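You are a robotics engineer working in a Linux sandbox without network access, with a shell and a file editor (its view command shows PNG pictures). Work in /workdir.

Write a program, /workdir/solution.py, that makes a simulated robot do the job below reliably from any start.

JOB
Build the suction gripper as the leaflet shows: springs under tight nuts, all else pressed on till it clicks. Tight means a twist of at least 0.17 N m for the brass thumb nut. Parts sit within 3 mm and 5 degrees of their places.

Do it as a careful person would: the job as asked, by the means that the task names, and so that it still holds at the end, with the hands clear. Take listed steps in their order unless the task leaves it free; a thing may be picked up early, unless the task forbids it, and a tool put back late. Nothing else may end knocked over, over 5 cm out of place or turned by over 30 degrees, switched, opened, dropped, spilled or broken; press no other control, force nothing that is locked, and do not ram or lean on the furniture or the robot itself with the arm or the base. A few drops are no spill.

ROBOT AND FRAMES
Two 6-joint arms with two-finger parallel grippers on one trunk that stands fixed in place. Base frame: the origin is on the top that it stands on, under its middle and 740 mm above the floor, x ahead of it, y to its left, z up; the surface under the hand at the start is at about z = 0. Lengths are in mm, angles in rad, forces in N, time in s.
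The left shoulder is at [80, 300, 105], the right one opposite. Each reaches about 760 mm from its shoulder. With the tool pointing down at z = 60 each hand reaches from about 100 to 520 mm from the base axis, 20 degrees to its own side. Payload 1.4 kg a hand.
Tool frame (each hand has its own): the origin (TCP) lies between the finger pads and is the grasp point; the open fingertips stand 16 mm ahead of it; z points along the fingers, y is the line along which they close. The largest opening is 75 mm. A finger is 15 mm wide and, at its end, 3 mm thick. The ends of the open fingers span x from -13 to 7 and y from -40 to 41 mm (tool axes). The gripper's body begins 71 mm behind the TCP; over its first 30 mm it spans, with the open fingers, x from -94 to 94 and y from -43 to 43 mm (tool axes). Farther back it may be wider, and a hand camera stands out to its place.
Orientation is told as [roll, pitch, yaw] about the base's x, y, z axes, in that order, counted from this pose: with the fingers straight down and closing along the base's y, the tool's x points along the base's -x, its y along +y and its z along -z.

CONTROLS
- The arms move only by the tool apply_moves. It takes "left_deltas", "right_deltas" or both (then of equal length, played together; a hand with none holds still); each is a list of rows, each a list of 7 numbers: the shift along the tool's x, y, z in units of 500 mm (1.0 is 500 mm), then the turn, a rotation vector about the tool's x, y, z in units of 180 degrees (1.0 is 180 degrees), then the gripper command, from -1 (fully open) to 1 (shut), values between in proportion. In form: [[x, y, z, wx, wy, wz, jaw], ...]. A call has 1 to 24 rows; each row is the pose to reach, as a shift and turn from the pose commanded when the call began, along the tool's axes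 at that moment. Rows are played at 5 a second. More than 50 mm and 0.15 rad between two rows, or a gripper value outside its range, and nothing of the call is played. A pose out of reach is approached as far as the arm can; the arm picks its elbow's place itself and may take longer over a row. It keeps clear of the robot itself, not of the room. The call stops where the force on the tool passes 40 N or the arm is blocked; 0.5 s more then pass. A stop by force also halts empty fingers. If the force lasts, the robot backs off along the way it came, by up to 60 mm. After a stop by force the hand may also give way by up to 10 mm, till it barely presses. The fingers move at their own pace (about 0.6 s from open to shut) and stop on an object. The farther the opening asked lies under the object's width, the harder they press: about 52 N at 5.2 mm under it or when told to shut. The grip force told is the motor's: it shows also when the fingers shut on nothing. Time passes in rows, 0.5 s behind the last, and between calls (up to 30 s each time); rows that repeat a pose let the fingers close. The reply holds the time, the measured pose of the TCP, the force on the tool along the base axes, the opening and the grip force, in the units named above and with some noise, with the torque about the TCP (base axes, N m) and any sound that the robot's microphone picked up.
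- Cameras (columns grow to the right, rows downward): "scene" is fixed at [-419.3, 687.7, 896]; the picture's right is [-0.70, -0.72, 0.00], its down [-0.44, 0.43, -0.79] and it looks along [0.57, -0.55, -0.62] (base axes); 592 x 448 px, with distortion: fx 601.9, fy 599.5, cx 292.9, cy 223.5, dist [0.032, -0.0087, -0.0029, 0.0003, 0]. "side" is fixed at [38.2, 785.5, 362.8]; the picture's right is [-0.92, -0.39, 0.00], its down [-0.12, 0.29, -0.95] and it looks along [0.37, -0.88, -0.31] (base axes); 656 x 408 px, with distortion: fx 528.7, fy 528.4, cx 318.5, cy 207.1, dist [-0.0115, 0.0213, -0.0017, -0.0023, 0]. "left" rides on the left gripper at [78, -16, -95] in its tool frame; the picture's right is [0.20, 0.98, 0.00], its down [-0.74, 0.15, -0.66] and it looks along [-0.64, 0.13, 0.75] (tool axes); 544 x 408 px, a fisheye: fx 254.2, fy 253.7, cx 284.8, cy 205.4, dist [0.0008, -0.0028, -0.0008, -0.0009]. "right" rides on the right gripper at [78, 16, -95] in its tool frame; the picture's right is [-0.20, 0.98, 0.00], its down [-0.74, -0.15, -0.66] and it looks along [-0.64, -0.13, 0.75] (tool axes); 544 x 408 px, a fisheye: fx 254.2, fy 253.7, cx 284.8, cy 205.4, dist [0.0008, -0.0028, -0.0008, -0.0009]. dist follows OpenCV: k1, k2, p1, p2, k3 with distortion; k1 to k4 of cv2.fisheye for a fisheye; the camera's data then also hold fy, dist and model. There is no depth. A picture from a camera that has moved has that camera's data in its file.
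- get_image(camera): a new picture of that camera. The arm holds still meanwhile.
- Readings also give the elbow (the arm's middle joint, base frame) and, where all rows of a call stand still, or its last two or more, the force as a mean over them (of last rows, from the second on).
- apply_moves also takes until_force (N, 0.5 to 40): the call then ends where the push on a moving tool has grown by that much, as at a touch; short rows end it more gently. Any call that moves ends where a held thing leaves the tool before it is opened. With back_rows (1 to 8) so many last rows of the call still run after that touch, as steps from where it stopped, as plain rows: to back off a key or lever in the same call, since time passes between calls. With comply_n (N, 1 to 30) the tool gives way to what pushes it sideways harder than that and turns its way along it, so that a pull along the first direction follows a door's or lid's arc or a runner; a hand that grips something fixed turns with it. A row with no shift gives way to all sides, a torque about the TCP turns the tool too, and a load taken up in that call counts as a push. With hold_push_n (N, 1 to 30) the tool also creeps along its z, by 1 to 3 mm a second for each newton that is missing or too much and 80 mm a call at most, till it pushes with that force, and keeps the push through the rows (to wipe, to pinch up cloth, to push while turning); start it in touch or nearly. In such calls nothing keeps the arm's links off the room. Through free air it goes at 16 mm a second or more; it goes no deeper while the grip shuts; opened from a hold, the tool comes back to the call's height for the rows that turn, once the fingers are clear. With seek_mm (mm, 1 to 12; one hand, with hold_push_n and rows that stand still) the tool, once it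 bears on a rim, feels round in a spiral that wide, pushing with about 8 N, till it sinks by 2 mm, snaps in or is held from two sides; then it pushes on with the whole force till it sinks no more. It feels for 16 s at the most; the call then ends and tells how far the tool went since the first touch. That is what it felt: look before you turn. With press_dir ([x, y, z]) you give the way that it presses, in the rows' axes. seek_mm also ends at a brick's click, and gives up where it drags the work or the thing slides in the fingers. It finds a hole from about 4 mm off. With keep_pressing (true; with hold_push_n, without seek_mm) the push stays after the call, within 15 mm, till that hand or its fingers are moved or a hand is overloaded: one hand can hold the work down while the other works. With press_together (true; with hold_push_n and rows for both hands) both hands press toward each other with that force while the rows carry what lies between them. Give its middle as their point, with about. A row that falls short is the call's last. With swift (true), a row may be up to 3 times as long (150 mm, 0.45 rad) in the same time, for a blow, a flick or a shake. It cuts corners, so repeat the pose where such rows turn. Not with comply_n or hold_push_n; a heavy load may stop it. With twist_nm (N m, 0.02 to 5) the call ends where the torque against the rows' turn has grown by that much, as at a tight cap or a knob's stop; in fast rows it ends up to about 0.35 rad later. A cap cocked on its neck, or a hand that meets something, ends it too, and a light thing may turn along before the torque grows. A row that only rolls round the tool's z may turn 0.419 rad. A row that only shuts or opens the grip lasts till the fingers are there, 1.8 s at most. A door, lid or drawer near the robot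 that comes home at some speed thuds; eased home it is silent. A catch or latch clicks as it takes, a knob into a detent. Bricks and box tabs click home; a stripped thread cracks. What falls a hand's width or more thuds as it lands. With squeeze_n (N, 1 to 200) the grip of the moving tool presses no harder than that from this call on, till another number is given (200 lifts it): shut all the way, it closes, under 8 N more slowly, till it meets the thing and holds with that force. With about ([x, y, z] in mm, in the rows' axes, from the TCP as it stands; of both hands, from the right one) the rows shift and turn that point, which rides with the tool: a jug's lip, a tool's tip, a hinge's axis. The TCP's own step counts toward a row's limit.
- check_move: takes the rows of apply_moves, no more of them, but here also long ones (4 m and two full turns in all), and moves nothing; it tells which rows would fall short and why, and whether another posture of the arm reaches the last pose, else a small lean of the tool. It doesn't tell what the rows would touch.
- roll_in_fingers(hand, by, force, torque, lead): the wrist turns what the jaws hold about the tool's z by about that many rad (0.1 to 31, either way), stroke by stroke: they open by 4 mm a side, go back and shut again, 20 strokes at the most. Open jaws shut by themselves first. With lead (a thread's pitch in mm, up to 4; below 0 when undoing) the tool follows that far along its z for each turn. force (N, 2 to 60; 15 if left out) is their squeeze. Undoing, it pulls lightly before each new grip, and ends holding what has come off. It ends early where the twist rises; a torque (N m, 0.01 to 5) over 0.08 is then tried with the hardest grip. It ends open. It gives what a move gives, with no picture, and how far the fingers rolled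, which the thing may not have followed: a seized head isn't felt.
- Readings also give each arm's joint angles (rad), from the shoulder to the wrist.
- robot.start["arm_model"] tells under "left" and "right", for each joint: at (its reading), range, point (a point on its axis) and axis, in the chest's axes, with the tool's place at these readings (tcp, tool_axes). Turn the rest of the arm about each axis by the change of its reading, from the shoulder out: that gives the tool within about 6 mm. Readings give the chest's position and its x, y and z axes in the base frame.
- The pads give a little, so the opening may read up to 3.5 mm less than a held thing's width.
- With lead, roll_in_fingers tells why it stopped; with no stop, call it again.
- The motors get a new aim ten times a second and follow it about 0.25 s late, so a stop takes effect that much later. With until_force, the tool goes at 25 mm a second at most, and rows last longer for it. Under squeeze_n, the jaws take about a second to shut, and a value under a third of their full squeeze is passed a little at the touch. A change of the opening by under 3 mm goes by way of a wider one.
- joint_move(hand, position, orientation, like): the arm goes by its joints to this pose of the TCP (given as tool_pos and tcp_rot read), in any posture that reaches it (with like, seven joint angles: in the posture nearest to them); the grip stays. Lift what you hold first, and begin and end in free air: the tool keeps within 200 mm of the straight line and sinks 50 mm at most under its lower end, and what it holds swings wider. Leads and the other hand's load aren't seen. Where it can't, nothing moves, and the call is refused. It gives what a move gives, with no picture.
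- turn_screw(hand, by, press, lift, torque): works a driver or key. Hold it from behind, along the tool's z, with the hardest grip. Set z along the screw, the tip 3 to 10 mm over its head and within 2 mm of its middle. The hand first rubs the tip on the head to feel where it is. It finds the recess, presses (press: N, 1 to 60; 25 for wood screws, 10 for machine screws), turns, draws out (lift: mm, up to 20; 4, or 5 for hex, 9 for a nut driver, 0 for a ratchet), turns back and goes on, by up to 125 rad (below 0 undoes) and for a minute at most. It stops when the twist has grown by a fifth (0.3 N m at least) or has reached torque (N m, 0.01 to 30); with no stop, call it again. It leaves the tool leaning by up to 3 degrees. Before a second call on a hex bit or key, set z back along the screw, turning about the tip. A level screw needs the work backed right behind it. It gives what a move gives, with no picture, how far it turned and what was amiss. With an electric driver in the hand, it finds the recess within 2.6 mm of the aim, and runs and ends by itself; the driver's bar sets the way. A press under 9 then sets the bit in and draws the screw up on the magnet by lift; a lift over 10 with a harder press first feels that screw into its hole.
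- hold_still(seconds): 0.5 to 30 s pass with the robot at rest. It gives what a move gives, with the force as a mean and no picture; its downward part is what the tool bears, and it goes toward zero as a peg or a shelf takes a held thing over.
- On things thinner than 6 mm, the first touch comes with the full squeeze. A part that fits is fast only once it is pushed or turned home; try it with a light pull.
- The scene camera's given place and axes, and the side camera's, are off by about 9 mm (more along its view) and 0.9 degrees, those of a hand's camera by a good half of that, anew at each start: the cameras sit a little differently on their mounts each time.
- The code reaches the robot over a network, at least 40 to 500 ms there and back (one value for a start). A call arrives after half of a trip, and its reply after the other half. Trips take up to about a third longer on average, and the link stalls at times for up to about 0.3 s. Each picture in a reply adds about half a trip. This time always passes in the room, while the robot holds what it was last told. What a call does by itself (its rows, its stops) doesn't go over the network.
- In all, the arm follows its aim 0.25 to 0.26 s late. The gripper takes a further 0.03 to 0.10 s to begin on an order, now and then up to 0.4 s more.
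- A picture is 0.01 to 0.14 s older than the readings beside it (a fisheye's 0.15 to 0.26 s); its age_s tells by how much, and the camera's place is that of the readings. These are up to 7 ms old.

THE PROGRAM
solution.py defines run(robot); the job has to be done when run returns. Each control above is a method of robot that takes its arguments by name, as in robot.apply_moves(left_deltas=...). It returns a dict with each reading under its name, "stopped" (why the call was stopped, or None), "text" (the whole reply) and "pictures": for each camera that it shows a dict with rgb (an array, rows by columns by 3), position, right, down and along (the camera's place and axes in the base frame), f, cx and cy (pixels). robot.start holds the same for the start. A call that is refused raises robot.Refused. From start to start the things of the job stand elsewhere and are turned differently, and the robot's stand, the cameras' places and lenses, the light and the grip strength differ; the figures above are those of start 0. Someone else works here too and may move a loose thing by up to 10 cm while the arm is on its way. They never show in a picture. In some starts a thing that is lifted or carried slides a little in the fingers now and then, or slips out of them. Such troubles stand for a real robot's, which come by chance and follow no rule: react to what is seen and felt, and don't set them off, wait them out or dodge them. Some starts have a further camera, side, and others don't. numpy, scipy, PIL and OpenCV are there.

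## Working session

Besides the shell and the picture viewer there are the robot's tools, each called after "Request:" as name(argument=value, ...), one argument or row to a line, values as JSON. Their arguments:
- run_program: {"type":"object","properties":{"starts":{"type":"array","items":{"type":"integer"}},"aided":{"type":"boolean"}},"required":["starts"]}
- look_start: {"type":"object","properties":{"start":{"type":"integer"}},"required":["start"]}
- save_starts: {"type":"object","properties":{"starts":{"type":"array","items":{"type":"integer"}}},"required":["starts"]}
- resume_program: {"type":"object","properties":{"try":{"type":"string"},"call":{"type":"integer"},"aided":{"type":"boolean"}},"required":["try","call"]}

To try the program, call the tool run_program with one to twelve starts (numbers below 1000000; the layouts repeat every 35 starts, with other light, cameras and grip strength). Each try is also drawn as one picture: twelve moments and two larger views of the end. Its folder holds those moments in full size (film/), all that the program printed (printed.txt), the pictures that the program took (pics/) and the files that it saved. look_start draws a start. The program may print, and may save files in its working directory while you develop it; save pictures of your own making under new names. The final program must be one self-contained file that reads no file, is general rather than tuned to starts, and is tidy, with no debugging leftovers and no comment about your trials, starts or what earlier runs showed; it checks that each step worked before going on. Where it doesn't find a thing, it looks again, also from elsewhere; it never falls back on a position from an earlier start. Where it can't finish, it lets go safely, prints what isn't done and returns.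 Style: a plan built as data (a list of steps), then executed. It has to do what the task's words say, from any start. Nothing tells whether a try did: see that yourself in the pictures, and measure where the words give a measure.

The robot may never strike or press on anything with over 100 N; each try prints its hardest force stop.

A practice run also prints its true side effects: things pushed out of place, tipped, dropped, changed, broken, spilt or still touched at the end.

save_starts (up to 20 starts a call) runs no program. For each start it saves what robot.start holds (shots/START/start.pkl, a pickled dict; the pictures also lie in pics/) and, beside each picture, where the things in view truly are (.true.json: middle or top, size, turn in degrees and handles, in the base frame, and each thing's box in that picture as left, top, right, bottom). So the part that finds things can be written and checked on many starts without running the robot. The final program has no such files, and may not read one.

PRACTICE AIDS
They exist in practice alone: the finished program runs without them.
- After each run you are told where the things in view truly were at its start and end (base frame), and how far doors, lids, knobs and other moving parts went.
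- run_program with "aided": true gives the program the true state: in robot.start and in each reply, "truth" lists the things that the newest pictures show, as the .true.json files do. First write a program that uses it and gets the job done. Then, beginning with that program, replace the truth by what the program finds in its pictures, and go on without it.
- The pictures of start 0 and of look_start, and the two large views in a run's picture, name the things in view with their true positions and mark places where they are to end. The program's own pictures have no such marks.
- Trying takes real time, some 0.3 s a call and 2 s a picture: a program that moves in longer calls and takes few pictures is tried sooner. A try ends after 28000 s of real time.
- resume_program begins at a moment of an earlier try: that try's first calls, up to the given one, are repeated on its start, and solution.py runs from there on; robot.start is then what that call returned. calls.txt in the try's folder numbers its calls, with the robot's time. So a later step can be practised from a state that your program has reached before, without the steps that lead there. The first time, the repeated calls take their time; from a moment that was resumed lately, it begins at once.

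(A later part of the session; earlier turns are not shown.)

View /workdir/v/a.png

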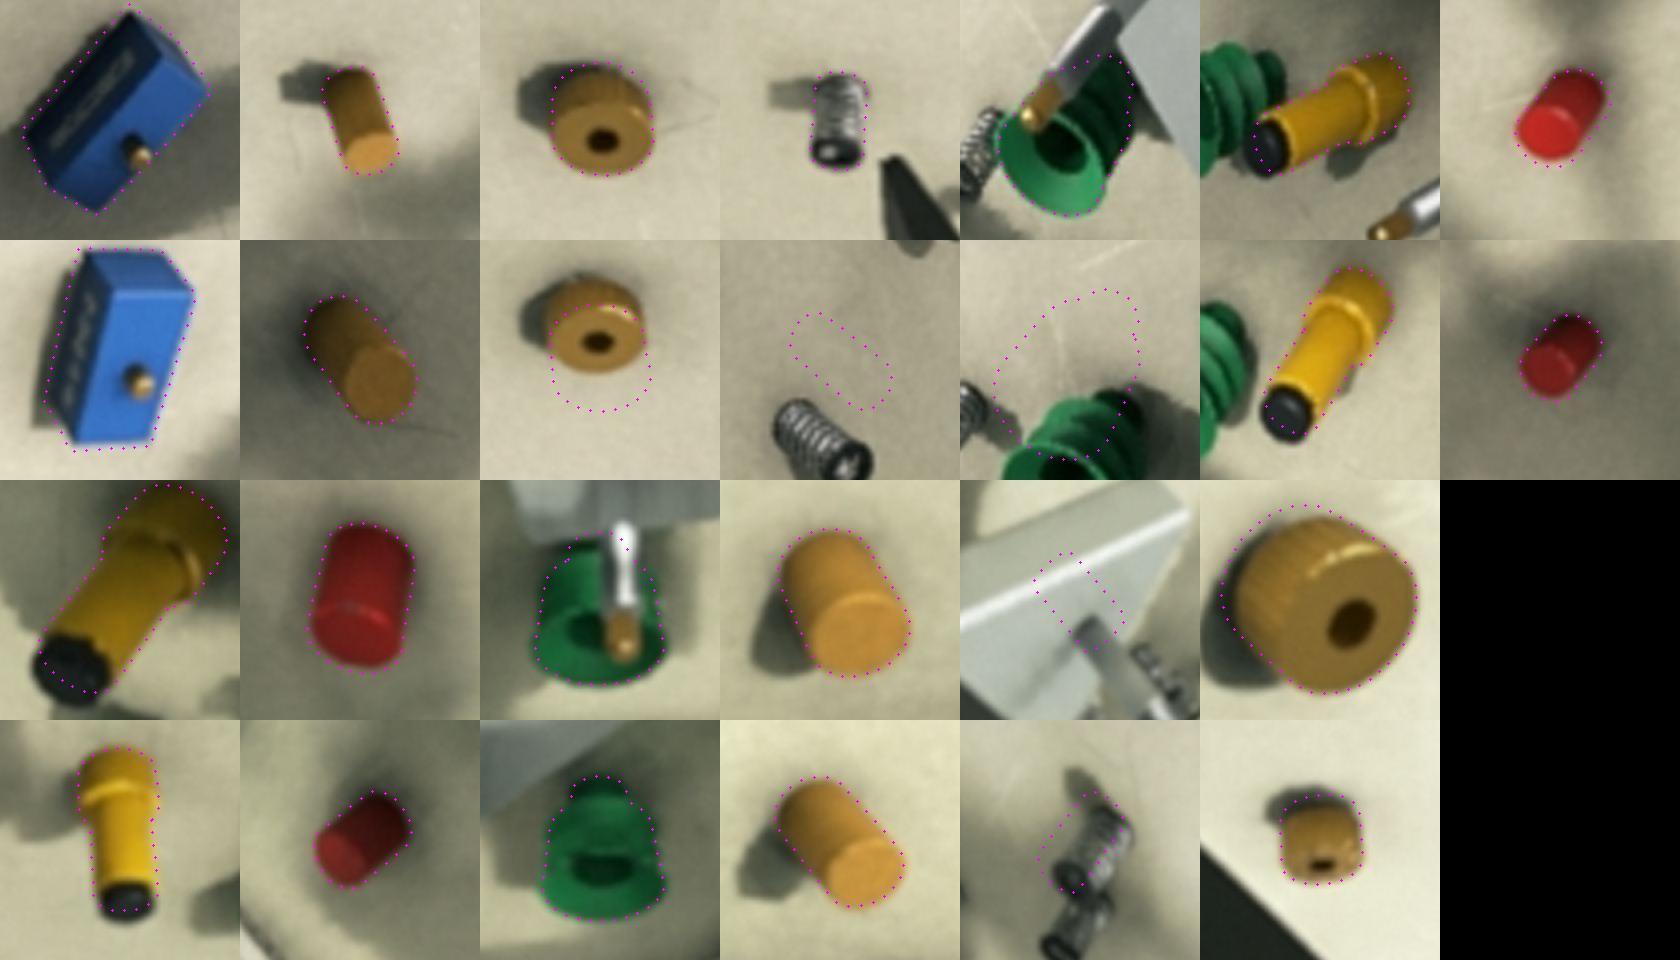

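```bash
cd /workdir; ls; ls src runs; wc -l src/*; cat src/a_head.py src/b_things.py
```

```text
base0.py
calib.pkl
cams0.pkl
devplates.py
kin.py
lay.py
mont.py
pics
plates.pkl
runs
shots
solution.py
src
start0
t1.py
t10.py
t2.py
t3.py
t4.py
t5.py
t6.py
t7.py
t8.py
t9.py
v
vis0.py
runs:
003_start0
004_start0
005_start0
006_start1
006_start3
006_start5
006_start7

src:
a_head.py
b_things.py
c_vis.py
   73 src/a_head.py
  103 src/b_things.py
  345 src/c_vis.py
  521 total
"""Builds the suction gripper of the leaflet with two soft arms and their hand cameras.

The arms are calibrated against their own fingers and the gripper plate, the loose parts are
mapped, and the leaflet's steps are worked off from a list. Lengths are in mm, angles in rad.
A pose is a pair (position, rotation matrix).
"""
from dataclasses import dataclass, field
from itertools import product

import cv2
import numpy as np
from scipy.spatial.transform import Rotation

cv2.setNumThreads(1)
norm = np.linalg.norm
UP = np.array([0.0, 0.0, 1.0])


class Trouble(Exception):
    """A step did not go as it should."""


# ---------------------------------------------------------------- geometry

def rx(a):
    c, s = np.cos(a), np.sin(a)
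    return np.array([[1, 0, 0], [0, c, -s], [0, s, c]])


def ry(a):
    c, s = np.cos(a), np.sin(a)
    return np.array([[c, 0, s], [0, 1, 0], [-s, 0, c]])


def rz(a):
    c, s = np.cos(a), np.sin(a)
    return np.array([[c, -s, 0], [s, c, 0], [0, 0, 1]])


def turn(vector):
    return cv2.Rodrigues(np.array(vector, float))[0]


def turn_of(matrix):
    return Rotation.from_matrix(matrix).as_rotvec()


def wrap(angle, period=2 * np.pi):
    return (angle + period / 2) % period - period / 2


def chain(a, b):
    return a[0] + a[1] @ b[0], a[1] @ b[1]


def invert(pose):
    return -pose[1].T @ pose[0], pose[1].T


def raised(pose, height):
    return pose[0] + height * UP, pose[1]


def lathe(*rings):
    """Corner points of a convex solid of revolution, from (radius, height) pairs."""
    angles = np.linspace(0, 2 * np.pi, 32, endpoint=False)
    return np.array([(r * np.cos(a), r * np.sin(a), z) for r, z in rings for a in angles])


def block(length, width, bottom, top):
    return np.array(list(product((-length / 2, length / 2), (-width / 2, width / 2), (bottom, top))))


# ---------------------------------------------------------------- the kit

@dataclass(frozen=True, eq=False)
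class Kind:
    """A sort of thing. Its origin is the middle of its underside."""
    name: str
    colour: str
    solids: list          # convex pieces that have that colour
    radius: float
    height: float
    width: float = 0.0    # across the fingers
    pinch: float = 0.0    # height at which the fingertips hold it


KEY = Kind("key", "blue", [block(32, 10, 0, 7)], 17, 7)
PEG = Kind("peg", "yellow", [lathe((6, 0), (6, 8.5), (5.5, 9))], 6, 9)
PORT = Kind("port", "yellow", [lathe((4, 0), (4, 6.8), (2.8, 8))], 4, 8)
TIP = Kind("stud tip", "yellow", [lathe((3, 0), (3, 7), (2, 8))], 4, 8)

CAP = Kind("blanking cap", "red", [lathe((9, 0), (9, 17), (8, 18))], 9, 18, 18, 5)
EJECTOR = Kind("vacuum ejector", "blue", [block(50, 24, 0, 24)], 28, 32, 24, 7)
SILENCER = Kind("silencer", "yellow", [lathe((9, 0), (9, 25), (8, 26))], 9, 26, 18, 7)
PROBE = Kind("box probe", "yellow", [lathe((12, 0), (12, 13)), lathe((9, 12), (9, 44))], 12, 52, 18, 18)
SPRING = Kind("spring", "dark", [lathe((8.2, 0), (8.2, 26))], 8.5, 26, 16, 7)
NUT = Kind("brass thumb nut", "yellow", [lathe((12.3, 0), (12.3, 15), (11.3, 16))], 12.5, 16, 25, 4)
CUP = Kind("suction cup", "green", [lathe((9, 0), (9, 12)), lathe((9, 10), (16, 15), (18, 37))], 18, 37, 36, 12)
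LOOSE = (CAP, EJECTOR, SILENCER, PROBE, SPRING, NUT, CUP)

PLATE_HALF = np.array([68.0, 108.0])
PLATE_TOP = 50.0
THREAD_TOP = 94.0
STUDS = ((45, 85), (45, -85), (-45, 85), (-45, -85))
PORTS = ((50, 0), (-50, 0))
KEY_AT, PEG_AT = (0, 24), (0, -38)
FITTINGS = ([(KEY, (*KEY_AT, PLATE_TOP)), (PEG, (*PEG_AT, PLATE_TOP))]
            + [(PORT, (*at, PLATE_TOP)) for at in PORTS]
            + [(TIP, (*at, THREAD_TOP)) for at in STUDS])


# ---------------------------------------------------------------- the arm's build

DOWN = np.diag([-1.0, 1.0, -1.0])
JOINT_MIN = np.array([-2.583, -1.536, 0.38, -1.536, 0.035, -2.059])
JOINT_MAX = np.array([3.019, 2.059, 3.054, 1.536, 3.107, 2.059])
UPPER_ARM, FOREARM, FOREARM_BEND = 264.07, np.hypot(245, 60), np.arctan2(60, 245)
WRIST, HAND, TCP_OFFSET = 74.0, 166.27, 44.0
FULL_GAP, FINGER_END = 75.0, 16.0
# Sections through a finger: z, front x, back x, and y of the inner, outer front and outer back edge.
FINGER = np.array([(16, 5.9, -6.1, 0.0, 2.8, 2.0), (-10.5, 5.8, -29.3, 0.75, 7.5, 4.0),
                   (-45, 6.0, -61.3, 3.2, 21.6, 6.0), (-62, 6.0, -77.0, 4.4, 24.0, 22.0)])


def shoulder(side):
    """The point of the first joint's axis at shoulder height; side is 1 (left) or -1 (right)."""
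    return np.array([60.0, 300.0 * side, 105.0])


def forward(q, side):
    R = rz(-side * q[0])
    p = shoulder(side) + 20 * R[:, 0]
    R = R @ ry(q[1])
    p = p + UPPER_ARM * R[:, 2]
    R = R @ ry(q[2] - np.pi / 2)
    p = p + R @ (245, 0, 60)
    R = R @ ry(q[3] - np.pi / 2)
    p = p - WRIST * R[:, 2]
    R = R @ rx(side * (q[4] - np.pi / 2)) @ rz(side * q[5])
    return p + R @ (-TCP_OFFSET, 0, -HAND), R @ DOWN


def inverse(pose, side):
    """Joint angles of a pose. One that is too far away gives a stretched elbow, out of its range."""
    p, R = pose
    w = p - TCP_OFFSET * R[:, 0] - HAND * R[:, 2] - shoulder(side)
    azimuth = np.arctan2(w[1], w[0])
    M = rz(-azimuth) @ R @ DOWN
    pitch, roll, spin = np.arctan2(M[0, 2], M[2, 2]), -np.arcsin(M[1, 2]), np.arctan2(M[1, 0], M[1, 1])
    r = np.hypot(w[0], w[1]) - 20 + WRIST * np.sin(pitch)
    z = w[2] + WRIST * np.cos(pitch)
    bend = np.arccos(min(1, max(-1, (r * r + z * z - UPPER_ARM ** 2 - FOREARM ** 2) / (2 * UPPER_ARM * FOREARM))))
    upper = np.arctan2(r, z) - np.arctan2(FOREARM * np.sin(bend), UPPER_ARM + FOREARM * np.cos(bend))
    elbow = bend + FOREARM_BEND
    return np.array([-side * azimuth, upper, elbow, pitch - upper - elbow + np.pi,
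                     side * roll + np.pi / 2, side * spin])


def joint_room(q):
    """How far the joint nearest to an end of its range is from it."""
    return min((q - JOINT_MIN).min(), (JOINT_MAX - q).min())


def finger_solids(gap, side):
    rings = [np.array([(front, inner, z), (front, outer, z), (back, rear, z), (back, inner, z)])
             for z, front, back, inner, outer, rear in FINGER]
    return [(np.vstack(pair) + (0, gap / 2, 0)) * (1, side, 1) for pair in zip(rings, rings[1:])]


def slope(function, x, step=1e-4):
    """Value and Jacobian of a function."""
    value = function(x)
    return value, np.array([(function(x + step * e) - value) / step for e in np.eye(len(x))]).T
```

```bash
cd /workdir; cat src/c_vis.py; cat t10.py; cat base0.py
```

```text
# ---------------------------------------------------------------- pictures

@dataclass
class Fit:
    """The outcome of fitting an outline to a picture."""
    values: np.ndarray
    spread: np.ndarray    # covariance of the values
    support: float        # share of the visible outline that lies on an edge
    visible: float        # share of the outline that is in view


class View:
    """A hand camera's picture, with the arm's state at that time."""

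    def __init__(self, picture, side, q, slack, gap):
        self.side, self.q, self.slack, self.gap = side, q, slack, gap
        self.rgb = picture["rgb"]
        self.focal = np.array([picture["f"], picture["fy"]])
        self.centre = np.array([picture["cx"], picture["cy"]])
        self.bulge = np.r_[np.array(picture["dist"])[3::-1], 1.0]
        self.camera = self.mount = self.hidden = self.balanced = None
        self.maps = {}

    def lens(self, points):
        """Pixels of points in the camera's frame."""
        r = np.hypot(points[..., 0], points[..., 1]) + 1e-9
        angle = np.arctan2(r, points[..., 2])
        bent = angle * np.polyval(self.bulge, np.minimum(angle, 1.3) ** 2)
        return points[..., :2] * (bent / r)[..., None] * self.focal + self.centre

    def pixel(self, points):
        return self.lens((np.asarray(points, float) - self.camera[0]) @ self.camera[1])

    def ground(self, pixels, height):
        """Where the rays through pixels meet a level plane."""
        m = (np.asarray(pixels, float) - self.centre) / self.focal
        bent = np.hypot(m[..., 0], m[..., 1]) + 1e-9
        angle = bent
        for _ in range(4):
            angle = bent / np.polyval(self.bulge, np.minimum(angle, 1.3) ** 2)
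        ray = np.concatenate([m * (np.sin(angle) / bent)[..., None], np.cos(angle)[..., None]], -1)
        ray = ray @ self.camera[1].T
        return self.camera[0] + ray * ((height - self.camera[0][2]) / np.minimum(ray[..., 2], -1e-3))[..., None]

    def paint(self, mask, solids, pose):
        """Fills in the silhouette of solids whose pose is given in the camera's frame."""
        for solid in solids:
            rim = self.outline([solid], pose, 6)[1]
            cv2.fillPoly(mask, [np.round(rim * 8).astype(np.int32)], 1, shift=3)
        return mask

    def prepare(self, mount):
        """Masks the hand and the lens's rim, and takes the table's colour as white."""
        self.mount = mount
        rows, columns = np.indices(self.rgb.shape[:2])
        mask = (np.hypot(columns - columns.mean(), rows - rows.mean()) > 0.485 * columns.shape[1]).astype(np.uint8)
        body = block(96, 110, -110, -60) + (-42, 0, 0)
        self.paint(mask, finger_solids(self.gap, 1) + finger_solids(self.gap, -1) + [body], invert(mount))
        self.hidden = cv2.dilate(mask, np.ones((5, 5), np.uint8)) > 0
        rgb = self.rgb.astype(np.float32)
        sample = rgb[:240:4, ::4][~self.hidden[:240:4, ::4]]
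        sample = sample[sample.max(1) >= min(70, np.median(sample))] + 1
        tint = sample / sample.mean(1, keepdims=True)
        warm = tint[:, 0] - tint[:, 2]
        low, high = np.percentile(warm, (50, 85))
        self.balanced = rgb / np.median(tint[(warm >= low) & (warm <= high)], 0)

    def shows(self, pixels):
        u, v = np.round(pixels).astype(int).T
        rows, columns = self.hidden.shape
        inside = (u >= 3) & (u < columns - 3) & (v >= 3) & (v < rows - 3)
        return inside & ~self.hidden[np.clip(v, 0, rows - 1), np.clip(u, 0, columns - 1)]

    def colour(self, name):
        """Two maps of a colour: its amount, which mixes linearly at edges, and its share of the brightness."""
        if name not in self.maps:
            r, g, b = cv2.split(cv2.GaussianBlur(self.balanced, (0, 0), 0.7))
            bright = np.maximum(np.maximum(r, g), b)
            if name == "dark":
                around = cv2.morphologyEx(bright, cv2.MORPH_CLOSE, np.ones((31, 31), np.uint8))
                self.maps[name] = -bright, (around - bright) / (around + 15) - 0.15
            else:
                amount = {"red": 1.5 * r - 2.25 * g + 0.75 * b, "green": g - r,
                          "blue": np.minimum(b - r, 2 * (b - g)), "yellow": np.minimum(r - b, 2 * (g - b))}[name]
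                self.maps[name] = amount, amount / (bright + 15)
        return self.maps[name]

    def outline(self, solids, pose, spacing=1.5):
        """The silhouette of solids posed in the camera's frame: own points, pixels, outward normals."""
        middle = pose[0] + pose[1] @ np.vstack(solids).mean(0)
        along = middle / norm(middle)
        right = np.array([along[2], 0, -along[0]]) / np.hypot(along[0], along[2])
        axes = np.array([right, np.cross(along, right), along]).T

        def flat(points):
            g = (points @ pose[1].T + pose[0]) @ axes
            return g[:, :2] / np.maximum(g[:, 2:], 1.0) * self.focal[0]

        hulls = []
        for solid in solids:
            order = cv2.convexHull(flat(solid).astype(np.float32), returnPoints=False)[:, 0]
            corners = solid[np.r_[order, order[0]]]
            hulls.append((corners, flat(corners)))
        points, tangents = [], []
        for corners, hull in hulls:
            sides = np.diff(hull, axis=0)
            lengths = np.hypot(*sides.T)
            ends = np.r_[0, np.cumsum(lengths)]
            count = int(np.clip(ends[-1] / spacing, 12, 400))
            run = (np.arange(count) + 0.5) * ends[-1] / count
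            i = np.searchsorted(ends, run) - 1
            tangent = corners[i + 1] - corners[i]
            point = corners[i] + tangent * ((run - ends[i]) / lengths[i])[:, None]
            outside = flat(point) + 0.3 * sides[i, ::-1] * (1, -1) / lengths[i, None]
            free = np.ones(count, bool)
            for _, other in hulls:
                if other is not hull:
                    e, d = np.diff(other, axis=0), outside[:, None] - other[:-1]
                    free &= ~(e[:, 0] * d[..., 1] > e[:, 1] * d[..., 0]).all(1)
            points.append(point[free])
            tangents.append(tangent[free])
        points, tangents = np.vstack(points), np.vstack(tangents)
        pixels = self.lens(points @ pose[1].T + pose[0])
        step = self.lens((points + 1e-3 * tangents) @ pose[1].T + pose[0]) - pixels
        return points, pixels, step[:, ::-1] * (1, -1) / (norm(step, axis=1, keepdims=True) + 1e-12)

    def search(self, kind, pose, reach):
        """The shift, within reach pixels, that lays a thing's outline best on its colour's edges."""
        _, pixels, normals = self.outline(kind.solids, pose, 3)
        steps = np.arange(-int(reach), int(reach) + 1)
        shifts = np.stack(np.meshgrid(steps, steps), -1).reshape(-1, 2)
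        shifts = shifts[np.hypot(*shifts.T) <= reach]
        share = self.colour(kind.colour)[1]
        spots = pixels + shifts[:, None]
        contrast = sample(share, spots - 1.5 * normals) - sample(share, spots + 1.5 * normals)
        contrast *= self.shows(spots.reshape(-1, 2)).reshape(contrast.shape)
        return shifts[np.tanh(contrast / 0.25).sum(1).argmax()]

    def fit(self, kind, posed, values, prior):
        """Fits the values of posed(values), a pose in the camera's frame; prior is their spread about zero."""
        amount, share = self.colour(kind.colour)
        values, weight = np.array(values, float), np.diag(1 / np.array(prior, float) ** 2)
        for reach in (3, 2, 1.5):
            points, pixels, normals = self.outline(kind.solids, posed(values))
            seen = self.shows(pixels)
            if seen.sum() < 8:
                return Fit(values, np.linalg.inv(weight), 0.0, 0.0)
            points, pixels, normals = points[seen], pixels[seen], normals[seen]

            def across(v):
                p, R = posed(v)
                return (self.lens(points @ R.T + p) * normals).sum(1)

            miss, sharp = find_edges(amount, pixels, normals, reach)
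            edge = pixels + miss[:, None] * normals
            clear = (sharp > 0) & (sample(share, edge - 1.5 * normals) - sample(share, edge + 1.5 * normals) > 0.1)
            trust = clear / (1 + (3 * miss / reach) ** 2) * min(1, 40 / len(miss))
            J = slope(across, values)[1]
            spread = np.linalg.inv(J.T @ (J * trust[:, None]) + weight)
            step = spread @ (J.T @ (trust * miss) - weight @ values)
            values = values + step
        return Fit(values, spread, np.mean(clear & (abs(miss - J @ step) < 0.9)), seen.mean())

    def spot(self, kind, pose, reach):
        """Finds a thing near its expected pose: the pixel of its middle and the fit."""
        p, R = chain(invert(self.camera), pose)
        middle = p + R[:, 2] * kind.height / 2
        sideways = np.linalg.pinv(slope(self.lens, middle)[1])
        fit = self.fit(kind, lambda v: (p + sideways @ v, R), self.search(kind, (p, R), reach), (50, 50))
        return self.lens(middle + sideways @ fit.values), fit


def sample(image, pixels):
    spots = np.asarray(pixels, np.float32)
    rows = spots.reshape(len(spots), -1, 2)
    return cv2.remap(image, rows, None, cv2.INTER_LINEAR, borderMode=cv2.BORDER_REPLICATE).reshape(spots.shape[:-1])


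def find_edges(image, pixels, normals, reach):
    """Along each normal, how far out the image falls most steeply, and by how much."""
    steps = np.arange(-reach - 1.25, reach + 1.3, 0.5)
    profile = sample(image, pixels[:, None] + normals[:, None] * steps[:, None])
    fall = profile[:, :-3] - profile[:, 3:]
    best = fall[:, 1:-1].argmax(1) + 1
    before, peak, after = (fall[np.arange(len(best)), best + k] for k in (-1, 0, 1))
    between = np.clip((before - after) / np.minimum(before - 2 * peak + after, -1e-6), -1, 1)
    return steps[best] + 0.75 + 0.25 * between, peak * ((peak >= before) & (peak >= after))


def shifted_mount(mount, error):
    return mount[0] + error[:3], turn(error[3:]) @ mount[1]


def fit_mount(views, mount):
    """How the camera truly sits on the hand, from the open fingers in several pictures: error, covariance."""
    view = views[0]
    dark = -cv2.GaussianBlur(np.mean([v.rgb.mean(2, dtype=np.float32) for v in views], 0), (0, 0), 0.7)
    weight = np.diag(1 / np.array([6, 6, 6, 0.007, 0.007, 0.007]) ** 2)

    def rim(side, error, upto):
        points, pixels, normals = view.outline(finger_solids(view.gap, side)[:2], invert(shifted_mount(mount, error)))
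        keep = points[:, 2] > upto
        return points[keep], pixels[keep], normals[keep]

    def seen(points, error):
        p, R = shifted_mount(mount, error)
        return view.lens((points - p) @ R)

    error = np.zeros(6)
    shifts = np.mgrid[-45:46, -45:46].reshape(2, -1).T
    found = []
    for side in (1, -1):
        _, pixels, normals = rim(side, error, -12)
        spots = pixels + shifts[:, None]
        contrast = sample(dark, spots - 2 * normals) - sample(dark, spots + 2 * normals)
        found.append(shifts[np.minimum(contrast, 60).sum(1).argmax()])
    tips = np.array([(3, side * view.gap / 2, 8) for side in (1, -1)])
    J = slope(lambda e: seen(tips, e).ravel(), error)[1]
    error = np.linalg.solve(J.T @ J + weight, J.T @ np.concatenate(found))
    for reach in (8, 6, 5, 4, 3, 2, 2):
        points, pixels, normals = (np.vstack(both) for both in zip(rim(1, error, -40), rim(-1, error, -40)))
        miss, sharp = find_edges(dark, pixels, normals, reach)
        trust = 0.5 * (sharp > 6) / (1 + (4 * miss / reach) ** 2)
        J = slope(lambda e: (seen(points, e) * normals).sum(1), error)[1]
        spread = np.linalg.inv(J.T @ (J * trust[:, None]) + weight)
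        error = error + spread @ (J.T @ (trust * miss) - weight @ error)
    if np.mean((sharp > 6) & (abs(miss) < 1)) < 0.5:
        raise Trouble("the fingers could not be made out in a hand camera's pictures")
    return error, spread + np.diag([0.05, 0.02, 0.05, 0, 0, 0])


# ---------------------------------------------------------------- calibration

class Calibration:
    """A Kalman filter over the plate's place and the ways in which each arm differs from its readings."""
    ZERO, SHIFT, TILT, SAG, PLAY, MOUNT, LOCAL = (slice(a, b) for a, b in (
        (0, 6), (6, 9), (9, 11), (11, 14), (14, 20), (20, 26), (26, 32)))
    SIZE = 32
    LOCAL_SPREAD = np.array([0.5, 0.5, 0.5, 0.002, 0.002, 0.002])
    REST = np.array([0.0, 0.44, 1.33, 1.37, 1.56, 0.0])

    def __init__(self, mounts):
        self.mounts = mounts
        mean = np.zeros(self.SIZE)
        mean[self.TILT] = 0, -0.014
        mean[self.SAG] = 0.006, 0.004, 0.012
        mean[self.PLAY] = -np.array([2.6, 1.0, 0.7, 0.7, 2.1, 2.6]) / 1000
        spread = np.r_[0.01, 0.02, 0.02, 0.06, 0.03, 0.03, [6] * 3, 0.008, 0.012, 0.005, 0.012, 0.012,
                       [0.0008] * 6, [6] * 3, [0.007] * 3, self.LOCAL_SPREAD]
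        self.x = np.r_[0, 0, 0, mean, mean]
        self.P = np.diag(np.r_[30, 30, 0.15, spread, spread] ** 2)
        self.last = {1: self.REST, -1: self.REST}

    def index(self, side, part=slice(None)):
        return (3 + (side < 0) * self.SIZE + np.arange(self.SIZE))[part]

    def own(self, side):
        return self.x[self.index(side)]

    def set_mount(self, side, error, spread):
        i = self.index(side, self.MOUNT)
        self.x[i], self.P[np.ix_(i, i)] = error, spread

    def nearness(self, side, q):
        """How much of the error seen in the last picture still holds in another posture."""
        return np.exp(-0.03 - norm((q - self.last[side]) * (1, 1, 1, 1, 1, 0.4)) / 0.8)

    def tool(self, side, q, slack, own=None):
        """The tool's true pose; slack tells, from -1 to 1, which way each joint last turned."""
        own = self.own(side) if own is None else own
        upper, fore = 1.05 * np.sin(q[1]), np.sin(q[1] + q[2] - FOREARM_BEND) + 0.3 * np.sin(q[1:4].sum())
        sag = own[self.SAG]
        bent = q + own[self.ZERO] + own[self.PLAY] * slack + (0, sag[0] * upper + sag[1] * fore, sag[2] * fore, 0, 0, 0)
        p, R = forward(bent, side)
        # Joint zeros turn the hand but leave its place at rest about right.
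        p = p - forward(self.REST + own[self.ZERO], side)[0] + forward(self.REST, side)[0]
        tilt, foot = turn((*own[self.TILT], 0)), shoulder(side)
        local = own[self.LOCAL] * self.nearness(side, q)
        return tilt @ (p - foot) + foot + own[self.SHIFT] + local[:3], turn(local[3:]) @ tilt @ R

    def joints(self, side, pose, slack=0.0, rounds=4):
        """The joint readings at which the tool truly has a pose."""
        asked = pose
        for _ in range(rounds):
            q = inverse(asked, side)
            read, true = forward(q, side), self.tool(side, q, slack)
            asked = pose[0] + read[0] - true[0], read[1] @ true[1].T @ pose[1]
        return inverse(asked, side)

    def mount(self, side, own=None):
        return shifted_mount(self.mounts[side], (self.own(side) if own is None else own)[self.MOUNT])

    def camera(self, view, own=None):
        return chain(self.tool(view.side, view.q, view.slack, own), self.mount(view.side, own))

    def on_plate(self, at, plate=None):
        """The pose of a place on the plate; its x runs along the key."""
        x, y, yaw = self.x[:3] if plate is None else plate
        return np.array([x, y, 0]) + rz(yaw) @ at, rz(yaw + np.pi / 2)

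    def observe(self, view, fittings):
        """Takes in the fittings that a picture shows and places its camera. Returns those that were found."""
        local, keep = self.index(view.side, self.LOCAL), self.nearness(view.side, view.q)
        self.x[local] *= keep
        self.P[local] *= keep
        self.P[:, local] *= keep
        self.P[local, local] += (1 - keep ** 2) * self.LOCAL_SPREAD ** 2
        self.last[view.side] = view.q
        used = np.r_[0:3, self.index(view.side)]
        middles = np.array([at + UP * kind.height / 2 for kind, at in fittings]).reshape(-1, 3)

        def predict(state):
            p, R = self.camera(view, state[3:])
            return view.lens((middles @ rz(state[2]).T + (*state[:2], 0) - p) @ R).ravel()

        found, J = [], None
        view.camera = self.camera(view)
        for i, (kind, at) in enumerate(fittings):
            pose, rows = self.on_plate(at), slice(2 * i, 2 * i + 2)
            expected = predict(self.x[used])[rows]
            if norm(pose[0] - view.camera[0]) > (450 if kind in (KEY, PEG) else 340) or not view.shows(expected):
                continue
            if J is None:
                J = slope(predict, self.x[used], 1e-5)[1]
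            H = np.zeros((2, len(self.x)))
            H[:, used] = J[rows]
            doubt = H @ self.P @ H.T
            reach = 2 + 3 * np.sqrt(np.linalg.eigvalsh(doubt)[1])
            if reach > {KEY: 200, PEG: 25}.get(kind, 14):
                continue
            pixel, fit = view.spot(kind, pose, min(reach, 45))
            doubt = doubt + fit.spread * 0.5 + np.eye(2) * (0.2 ** 2 + (0.02 * norm(pixel - expected)) ** 2)
            miss = pixel - expected
            if fit.visible < 0.8 or fit.support < 0.65 or miss @ np.linalg.solve(doubt, miss) > 20:
                continue
            gain = self.P @ H.T @ np.linalg.inv(doubt)
            self.x += gain @ miss
            self.P -= gain @ doubt @ gain.T
            view.camera = self.camera(view)
            found.append((kind, at))
            if norm(miss) > 3:
                J = None
        return found


import pickle,time,sys
exec(''.join(open('src/'+f).read() for f in('a_head.py','b_things.py','c_vis.py')))
import lay,devplates
from mont import montage
np.set_printoptions(precision=2,suppress=True,linewidth=220)
def rd(r,n): return np.array(r[n+'_tool_pos']),Rotation.from_euler('xyz',r[n+'_tcp_rot']).as_matrix()@DOWN
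def load(run,st):
    s0=pickle.load(open(f'shots/{st}/start.pkl','rb')); mounts={}
    for n,sg in(('left',1),('right',-1)):
        p=s0['pictures'][n]; mounts[sg]=chain(invert(rd(s0,n)),(p['position'],Rotation.from_matrix(np.array([p['right'],p['down'],p['along']]).T).as_matrix()))
    cal=Calibration(mounts); V=[]
    for e in pickle.load(open(f'runs/{run}/log.pkl','rb')):
        if e['cam']!=e['arm']: continue
        sg=1 if e['arm']=='left' else -1; q=inverse(rd(e['r'],e['arm']),sg)
        V.append(View(e['pic'],sg,q,np.clip((inverse((e['cp'],e['cR']),sg)-q)/[.004,.012,.012,.012,.012,.01],-1,1),e['r'][e['arm']+'_finger_gap']))
    for sg in(1,-1):
        vs=[v for v in V if v.side==sg and v.gap>74][2:8]
        if vs: e,S=fit_mount(vs,mounts[sg]); cal.set_mount(sg,e,S); print(e[:3],e[3:]*57.3,np.sqrt(np.diag(S))[:3])
    cal.x[:2]=devplates.devplate(lay.things(st)); cal.x[1]+=.7; cal.P[:3,:3]=np.diag([.01,.01,1e-8])
    t=time.time(); N=[]; R={}
    for v in V:
        v.prepare(cal.mount(v.side)); before=cal.tool(v.side,v.q,v.slack)[0]; f=cal.observe(v,FITTINGS); N.append('%d:%.1f'%(len(f),norm(cal.tool(v.side,v.q,v.slack)[0]-before)))
        for k,at in f:
            pose=cal.on_plate(at); px,fit=v.spot(k,pose,2); m=pose[0]+UP*k.height/2; d=v.pixel(m+UP)-v.pixel(m)
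            _,uv,nn=v.outline(k.solids,chain(invert(v.camera),pose)); e=find_edges(v.colour(k.colour)[0],uv,nn,1.5)[0]
            R.setdefault(k.name,[]).append([norm(px-v.pixel(m)),(px-v.pixel(m))@d/(d@d),fit.support,np.median(e)])
        v.maps={}
    print(' '.join(N),(time.time()-t)/len(V))
    for k,r in R.items(): print(k,len(r),np.median(r,0))
    for sg in(1,-1): o=cal.own(sg); print(o[:6]*57.3,o[6:9],o[9:20]*57.3,o[20:23])
    return cal,V
if __name__=='__main__':
  for run,st in(('006_start7',7),('005_start0',0)):
    cal,V=load(run,st); K={k.name:k for k in LOOSE}; R={}; ims={}
    for v in V:
        for t in lay.things(st):
            k=K[t['name']]; pose=(np.array([*t['centre'][:2],0]),rz(np.radians(t['yaw']))); m=pose[0]+UP*k.height/2
            if norm(m-v.camera[0])>330 or not v.shows(v.pixel(m)): continue
            px,fit=v.spot(k,pose,8)
            if fit.visible<.9: continue
            g=v.ground(px,m[2]); u=(m-v.camera[0])[:2]; u/=norm(u); R.setdefault(k.name,[]).append([norm(g-m),(g-m)[:2]@u,fit.support])
            o=np.round(px).astype(int)-30; im=cv2.warpAffine(v.rgb[...,::-1],np.array([[4,0,-4.*o[0]],[0,4,-4.*o[1]]]),(240,240),flags=cv2.INTER_CUBIC)
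            for w in v.outline(k.solids,chain(invert(v.camera),(g*[1,1,0],pose[1])),3)[1]: cv2.circle(im,tuple(np.round((w-o)*4).astype(int)),1,(255,0,255),-1)
            ims.setdefault(k.name,[]).append((norm(m-v.camera[0])+1.5*v.camera[0][2]-.8*norm((m-v.camera[0])[:2]),im))
        v.maps={}
    for k,r in R.items(): print(k,len(r),np.median(r,0),np.percentile(r,10,axis=0),np.percentile(r,90,axis=0))
    montage([sorted(l,key=lambda a:a[0])[min(i,len(l)-1)][1] for i in range(2) for l in ims.values()],len(ims),f'v/s{st}.png')
  montage([cv2.imread('v/s7.png'),cv2.imread('v/s0.png')],1)
import numpy as np
from scipy.spatial.transform import Rotation as Rot
R0=np.diag([-1.,1,-1])
def rpy(r,p,y): return Rot.from_euler('xyz',[r,p,y]).as_matrix()@R0
def rx(a): c,s=np.cos(a),np.sin(a); return np.array([[1,0,0],[0,c,-s],[0,s,c]])
def ry(a): c,s=np.cos(a),np.sin(a); return np.array([[c,0,s],[0,1,0],[-s,0,c]])
def rz(a): c,s=np.cos(a),np.sin(a); return np.array([[c,-s,0],[s,c,0],[0,0,1]])
LO=np.array([-2.58309,-1.53589,0.03491,-1.53589,0.03491,-2.05949]); HI=np.array([3.01942,2.05949,3.05433,1.53589,3.10669,2.05949])
L1=264.07; L2=np.hypot(245,60); A2=np.arctan2(60,245); L3=74.; L4=166.27; OFF=44.
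def fk(q,sg):
    R=rz(-sg*q[0]); p=np.array([60,sg*300,105.])+R@[20,0,0]
    R=R@ry(q[1]); p=p+R@[0,0,L1]
    R=R@ry(q[2]-np.pi/2); p=p+R@[245,0,60]
    R=R@ry(q[3]-np.pi/2); p=p+R@[0,0,-L3]
    R=R@rx(sg*(q[4]-np.pi/2))@rz(sg*q[5]); p=p+R@[-OFF,0,-L4]
    return p,R@R0
def ik(p,R,sg):
    w=np.asarray(p)-OFF*R[:,0]-L4*R[:,2]-[60,sg*300,105]
    phi=np.arctan2(w[1],w[0]); M=rz(-phi)@R@R0
    pitch=np.arctan2(M[0,2],M[2,2]); roll=-np.arcsin(M[1,2]); spin=np.arctan2(M[1,0],M[1,1])
    r=np.hypot(w[0],w[1])-20+L3*np.sin(pitch); z=w[2]+L3*np.cos(pitch)
    c=(r*r+z*z-L1*L1-L2*L2)/(2*L1*L2)
    if abs(c)>1: return None
    b=np.arccos(c); q1=np.arctan2(r,z)-np.arctan2(L2*np.sin(b),L1+L2*c); q2=b+A2
    return np.array([-sg*phi,q1,q2,pitch-q1-q2+np.pi,sg*roll+np.pi/2,sg*spin])
def ok(q,m=0.03): return q is not None and (q>LO+m).all() and (q<HI-m).all() and q[2]>A2+0.15
import cv2, time, pickle
np.set_printoptions(precision=2,suppress=True,linewidth=200)
LOG=[]; MOVES=[]
class Arm:
    def __init__(s,robot,name):
        s.robot=robot; s.n=name; s.sg=1 if name=='left' else -1; s.jaw=-1.; s.take(robot.start if name+'_tool_pos' in robot.start else robot.hold_still(seconds=0.5)); s.cp=s.p.copy(); s.cR=s.R.copy()
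    def take(s,r):
        s.r=r; s.p=np.array(r[s.n+'_tool_pos']); s.R=rpy(*r[s.n+'_tcp_rot']); s.F=np.array(r[s.n+'_contact_force']); s.gap=r[s.n+'_finger_gap']; s.q=np.array(r[s.n+'_joint angles'])[[0,1,3,4,5,6]]
    def show(s,tag=''):
        r=s.r
        extra=[l for l in r['text'].split('\n') if not l.startswith(('t:','left_','right_','chest','left joints','right joints'))]
        qc=ik(s.cp,s.cR,s.sg)
        print(tag,s.n[0],r['t'],'p',s.p,'p-c',(s.p-s.cp).round(1),'dq',None if qc is None else ((s.q-qc)*1000).round().astype(int),'F',s.F,'M',r[s.n+'_moment'],'gap',s.gap,r[s.n+'_finger_force'],r['stopped'] or '',extra or '')
        MOVES.append(dict(arm=s.n,tag=tag,qc=qc,q=s.q,p=s.p,R=s.R,cp=s.cp,cR=s.cR,F=s.F,M=r[s.n+'_moment'],t=r['t']))
    def play(s,poses,jaw=None,**kw):
        if jaw is not None: s.jaw=jaw
        rows=[[float(x) for x in (*(s.cR.T@(p-s.cp)/500),*(Rot.from_matrix(s.cR.T@R).as_rotvec()/np.pi),s.jaw)] for p,R in poses]
        t=time.time()
        r=s.robot.apply_moves(**{s.n+'_deltas':rows},**kw)
        s.cp=poses[-1][0].copy(); s.cR=poses[-1][1].copy(); s.take(r); s.show('go%d %.1fs'%(len(rows),time.time()-t)); return r
    def go(s,p=None,R=None,jaw=None,step=40,hold=0,**kw):
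        p=s.cp if p is None else np.array(p,float); R=s.cR if R is None else R
        if not ok(ik(p,R,s.sg)): print('UNREACHABLE',p,ik(p,R,s.sg)); return
        w=Rot.from_matrix(s.cR.T@R).as_rotvec()
        n=int(max(1,np.ceil(np.linalg.norm(p-s.cp)/step),np.ceil(np.linalg.norm(w)/0.14)))
        poses=[(s.cp+(p-s.cp)*k/n,s.cR@Rot.from_rotvec(w*k/n).as_matrix()) for k in range(1,n+1)]
        return s.play(poses+[poses[-1]]*hold,jaw,**kw)
    def jgo(s,p,R,jaw=None,hold=0):
        q1=ik(p,R,s.sg); q0=ik(s.cp,s.cR,s.sg)
        if not ok(q1): print('UNREACHABLE',p,q1); return
        for n in range(1,60):
            P=[fk(q0+(q1-q0)*k/n,s.sg) for k in range(n+1)]
            if all(np.linalg.norm(a[0]-b[0])<45 and Rot.from_matrix(a[1].T@b[1]).magnitude()<.14 for a,b in zip(P,P[1:])): break
        P=P[1:]+[P[-1]]*hold
        while P: r=s.play(P[:24],jaw); P=P[24:]
        return r
    def pic(s,cam=None):
        r=s.robot.get_image(camera=cam or s.n)
        LOG.append(dict(arm=s.n,cam=cam or s.n,pic=r['pictures'][cam or s.n],r={k:v for k,v in s.r.items() if k!='pictures'},cp=s.cp,cR=s.cR,truth=r.get('truth')))
        s.ir=r
        return r['pictures'][cam or s.n]
    def pose(s,p,lean,spin):
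        az=np.arctan2(p[1]-s.sg*300,p[0]-60)
        return np.array(p,float),rz(az)@ry(-lean)@rz(spin)@R0
def run(robot):
    try: main(robot)
    finally:
        pickle.dump(LOG,open('log.pkl','wb')); pickle.dump(MOVES,open('moves.pkl','wb'))
```

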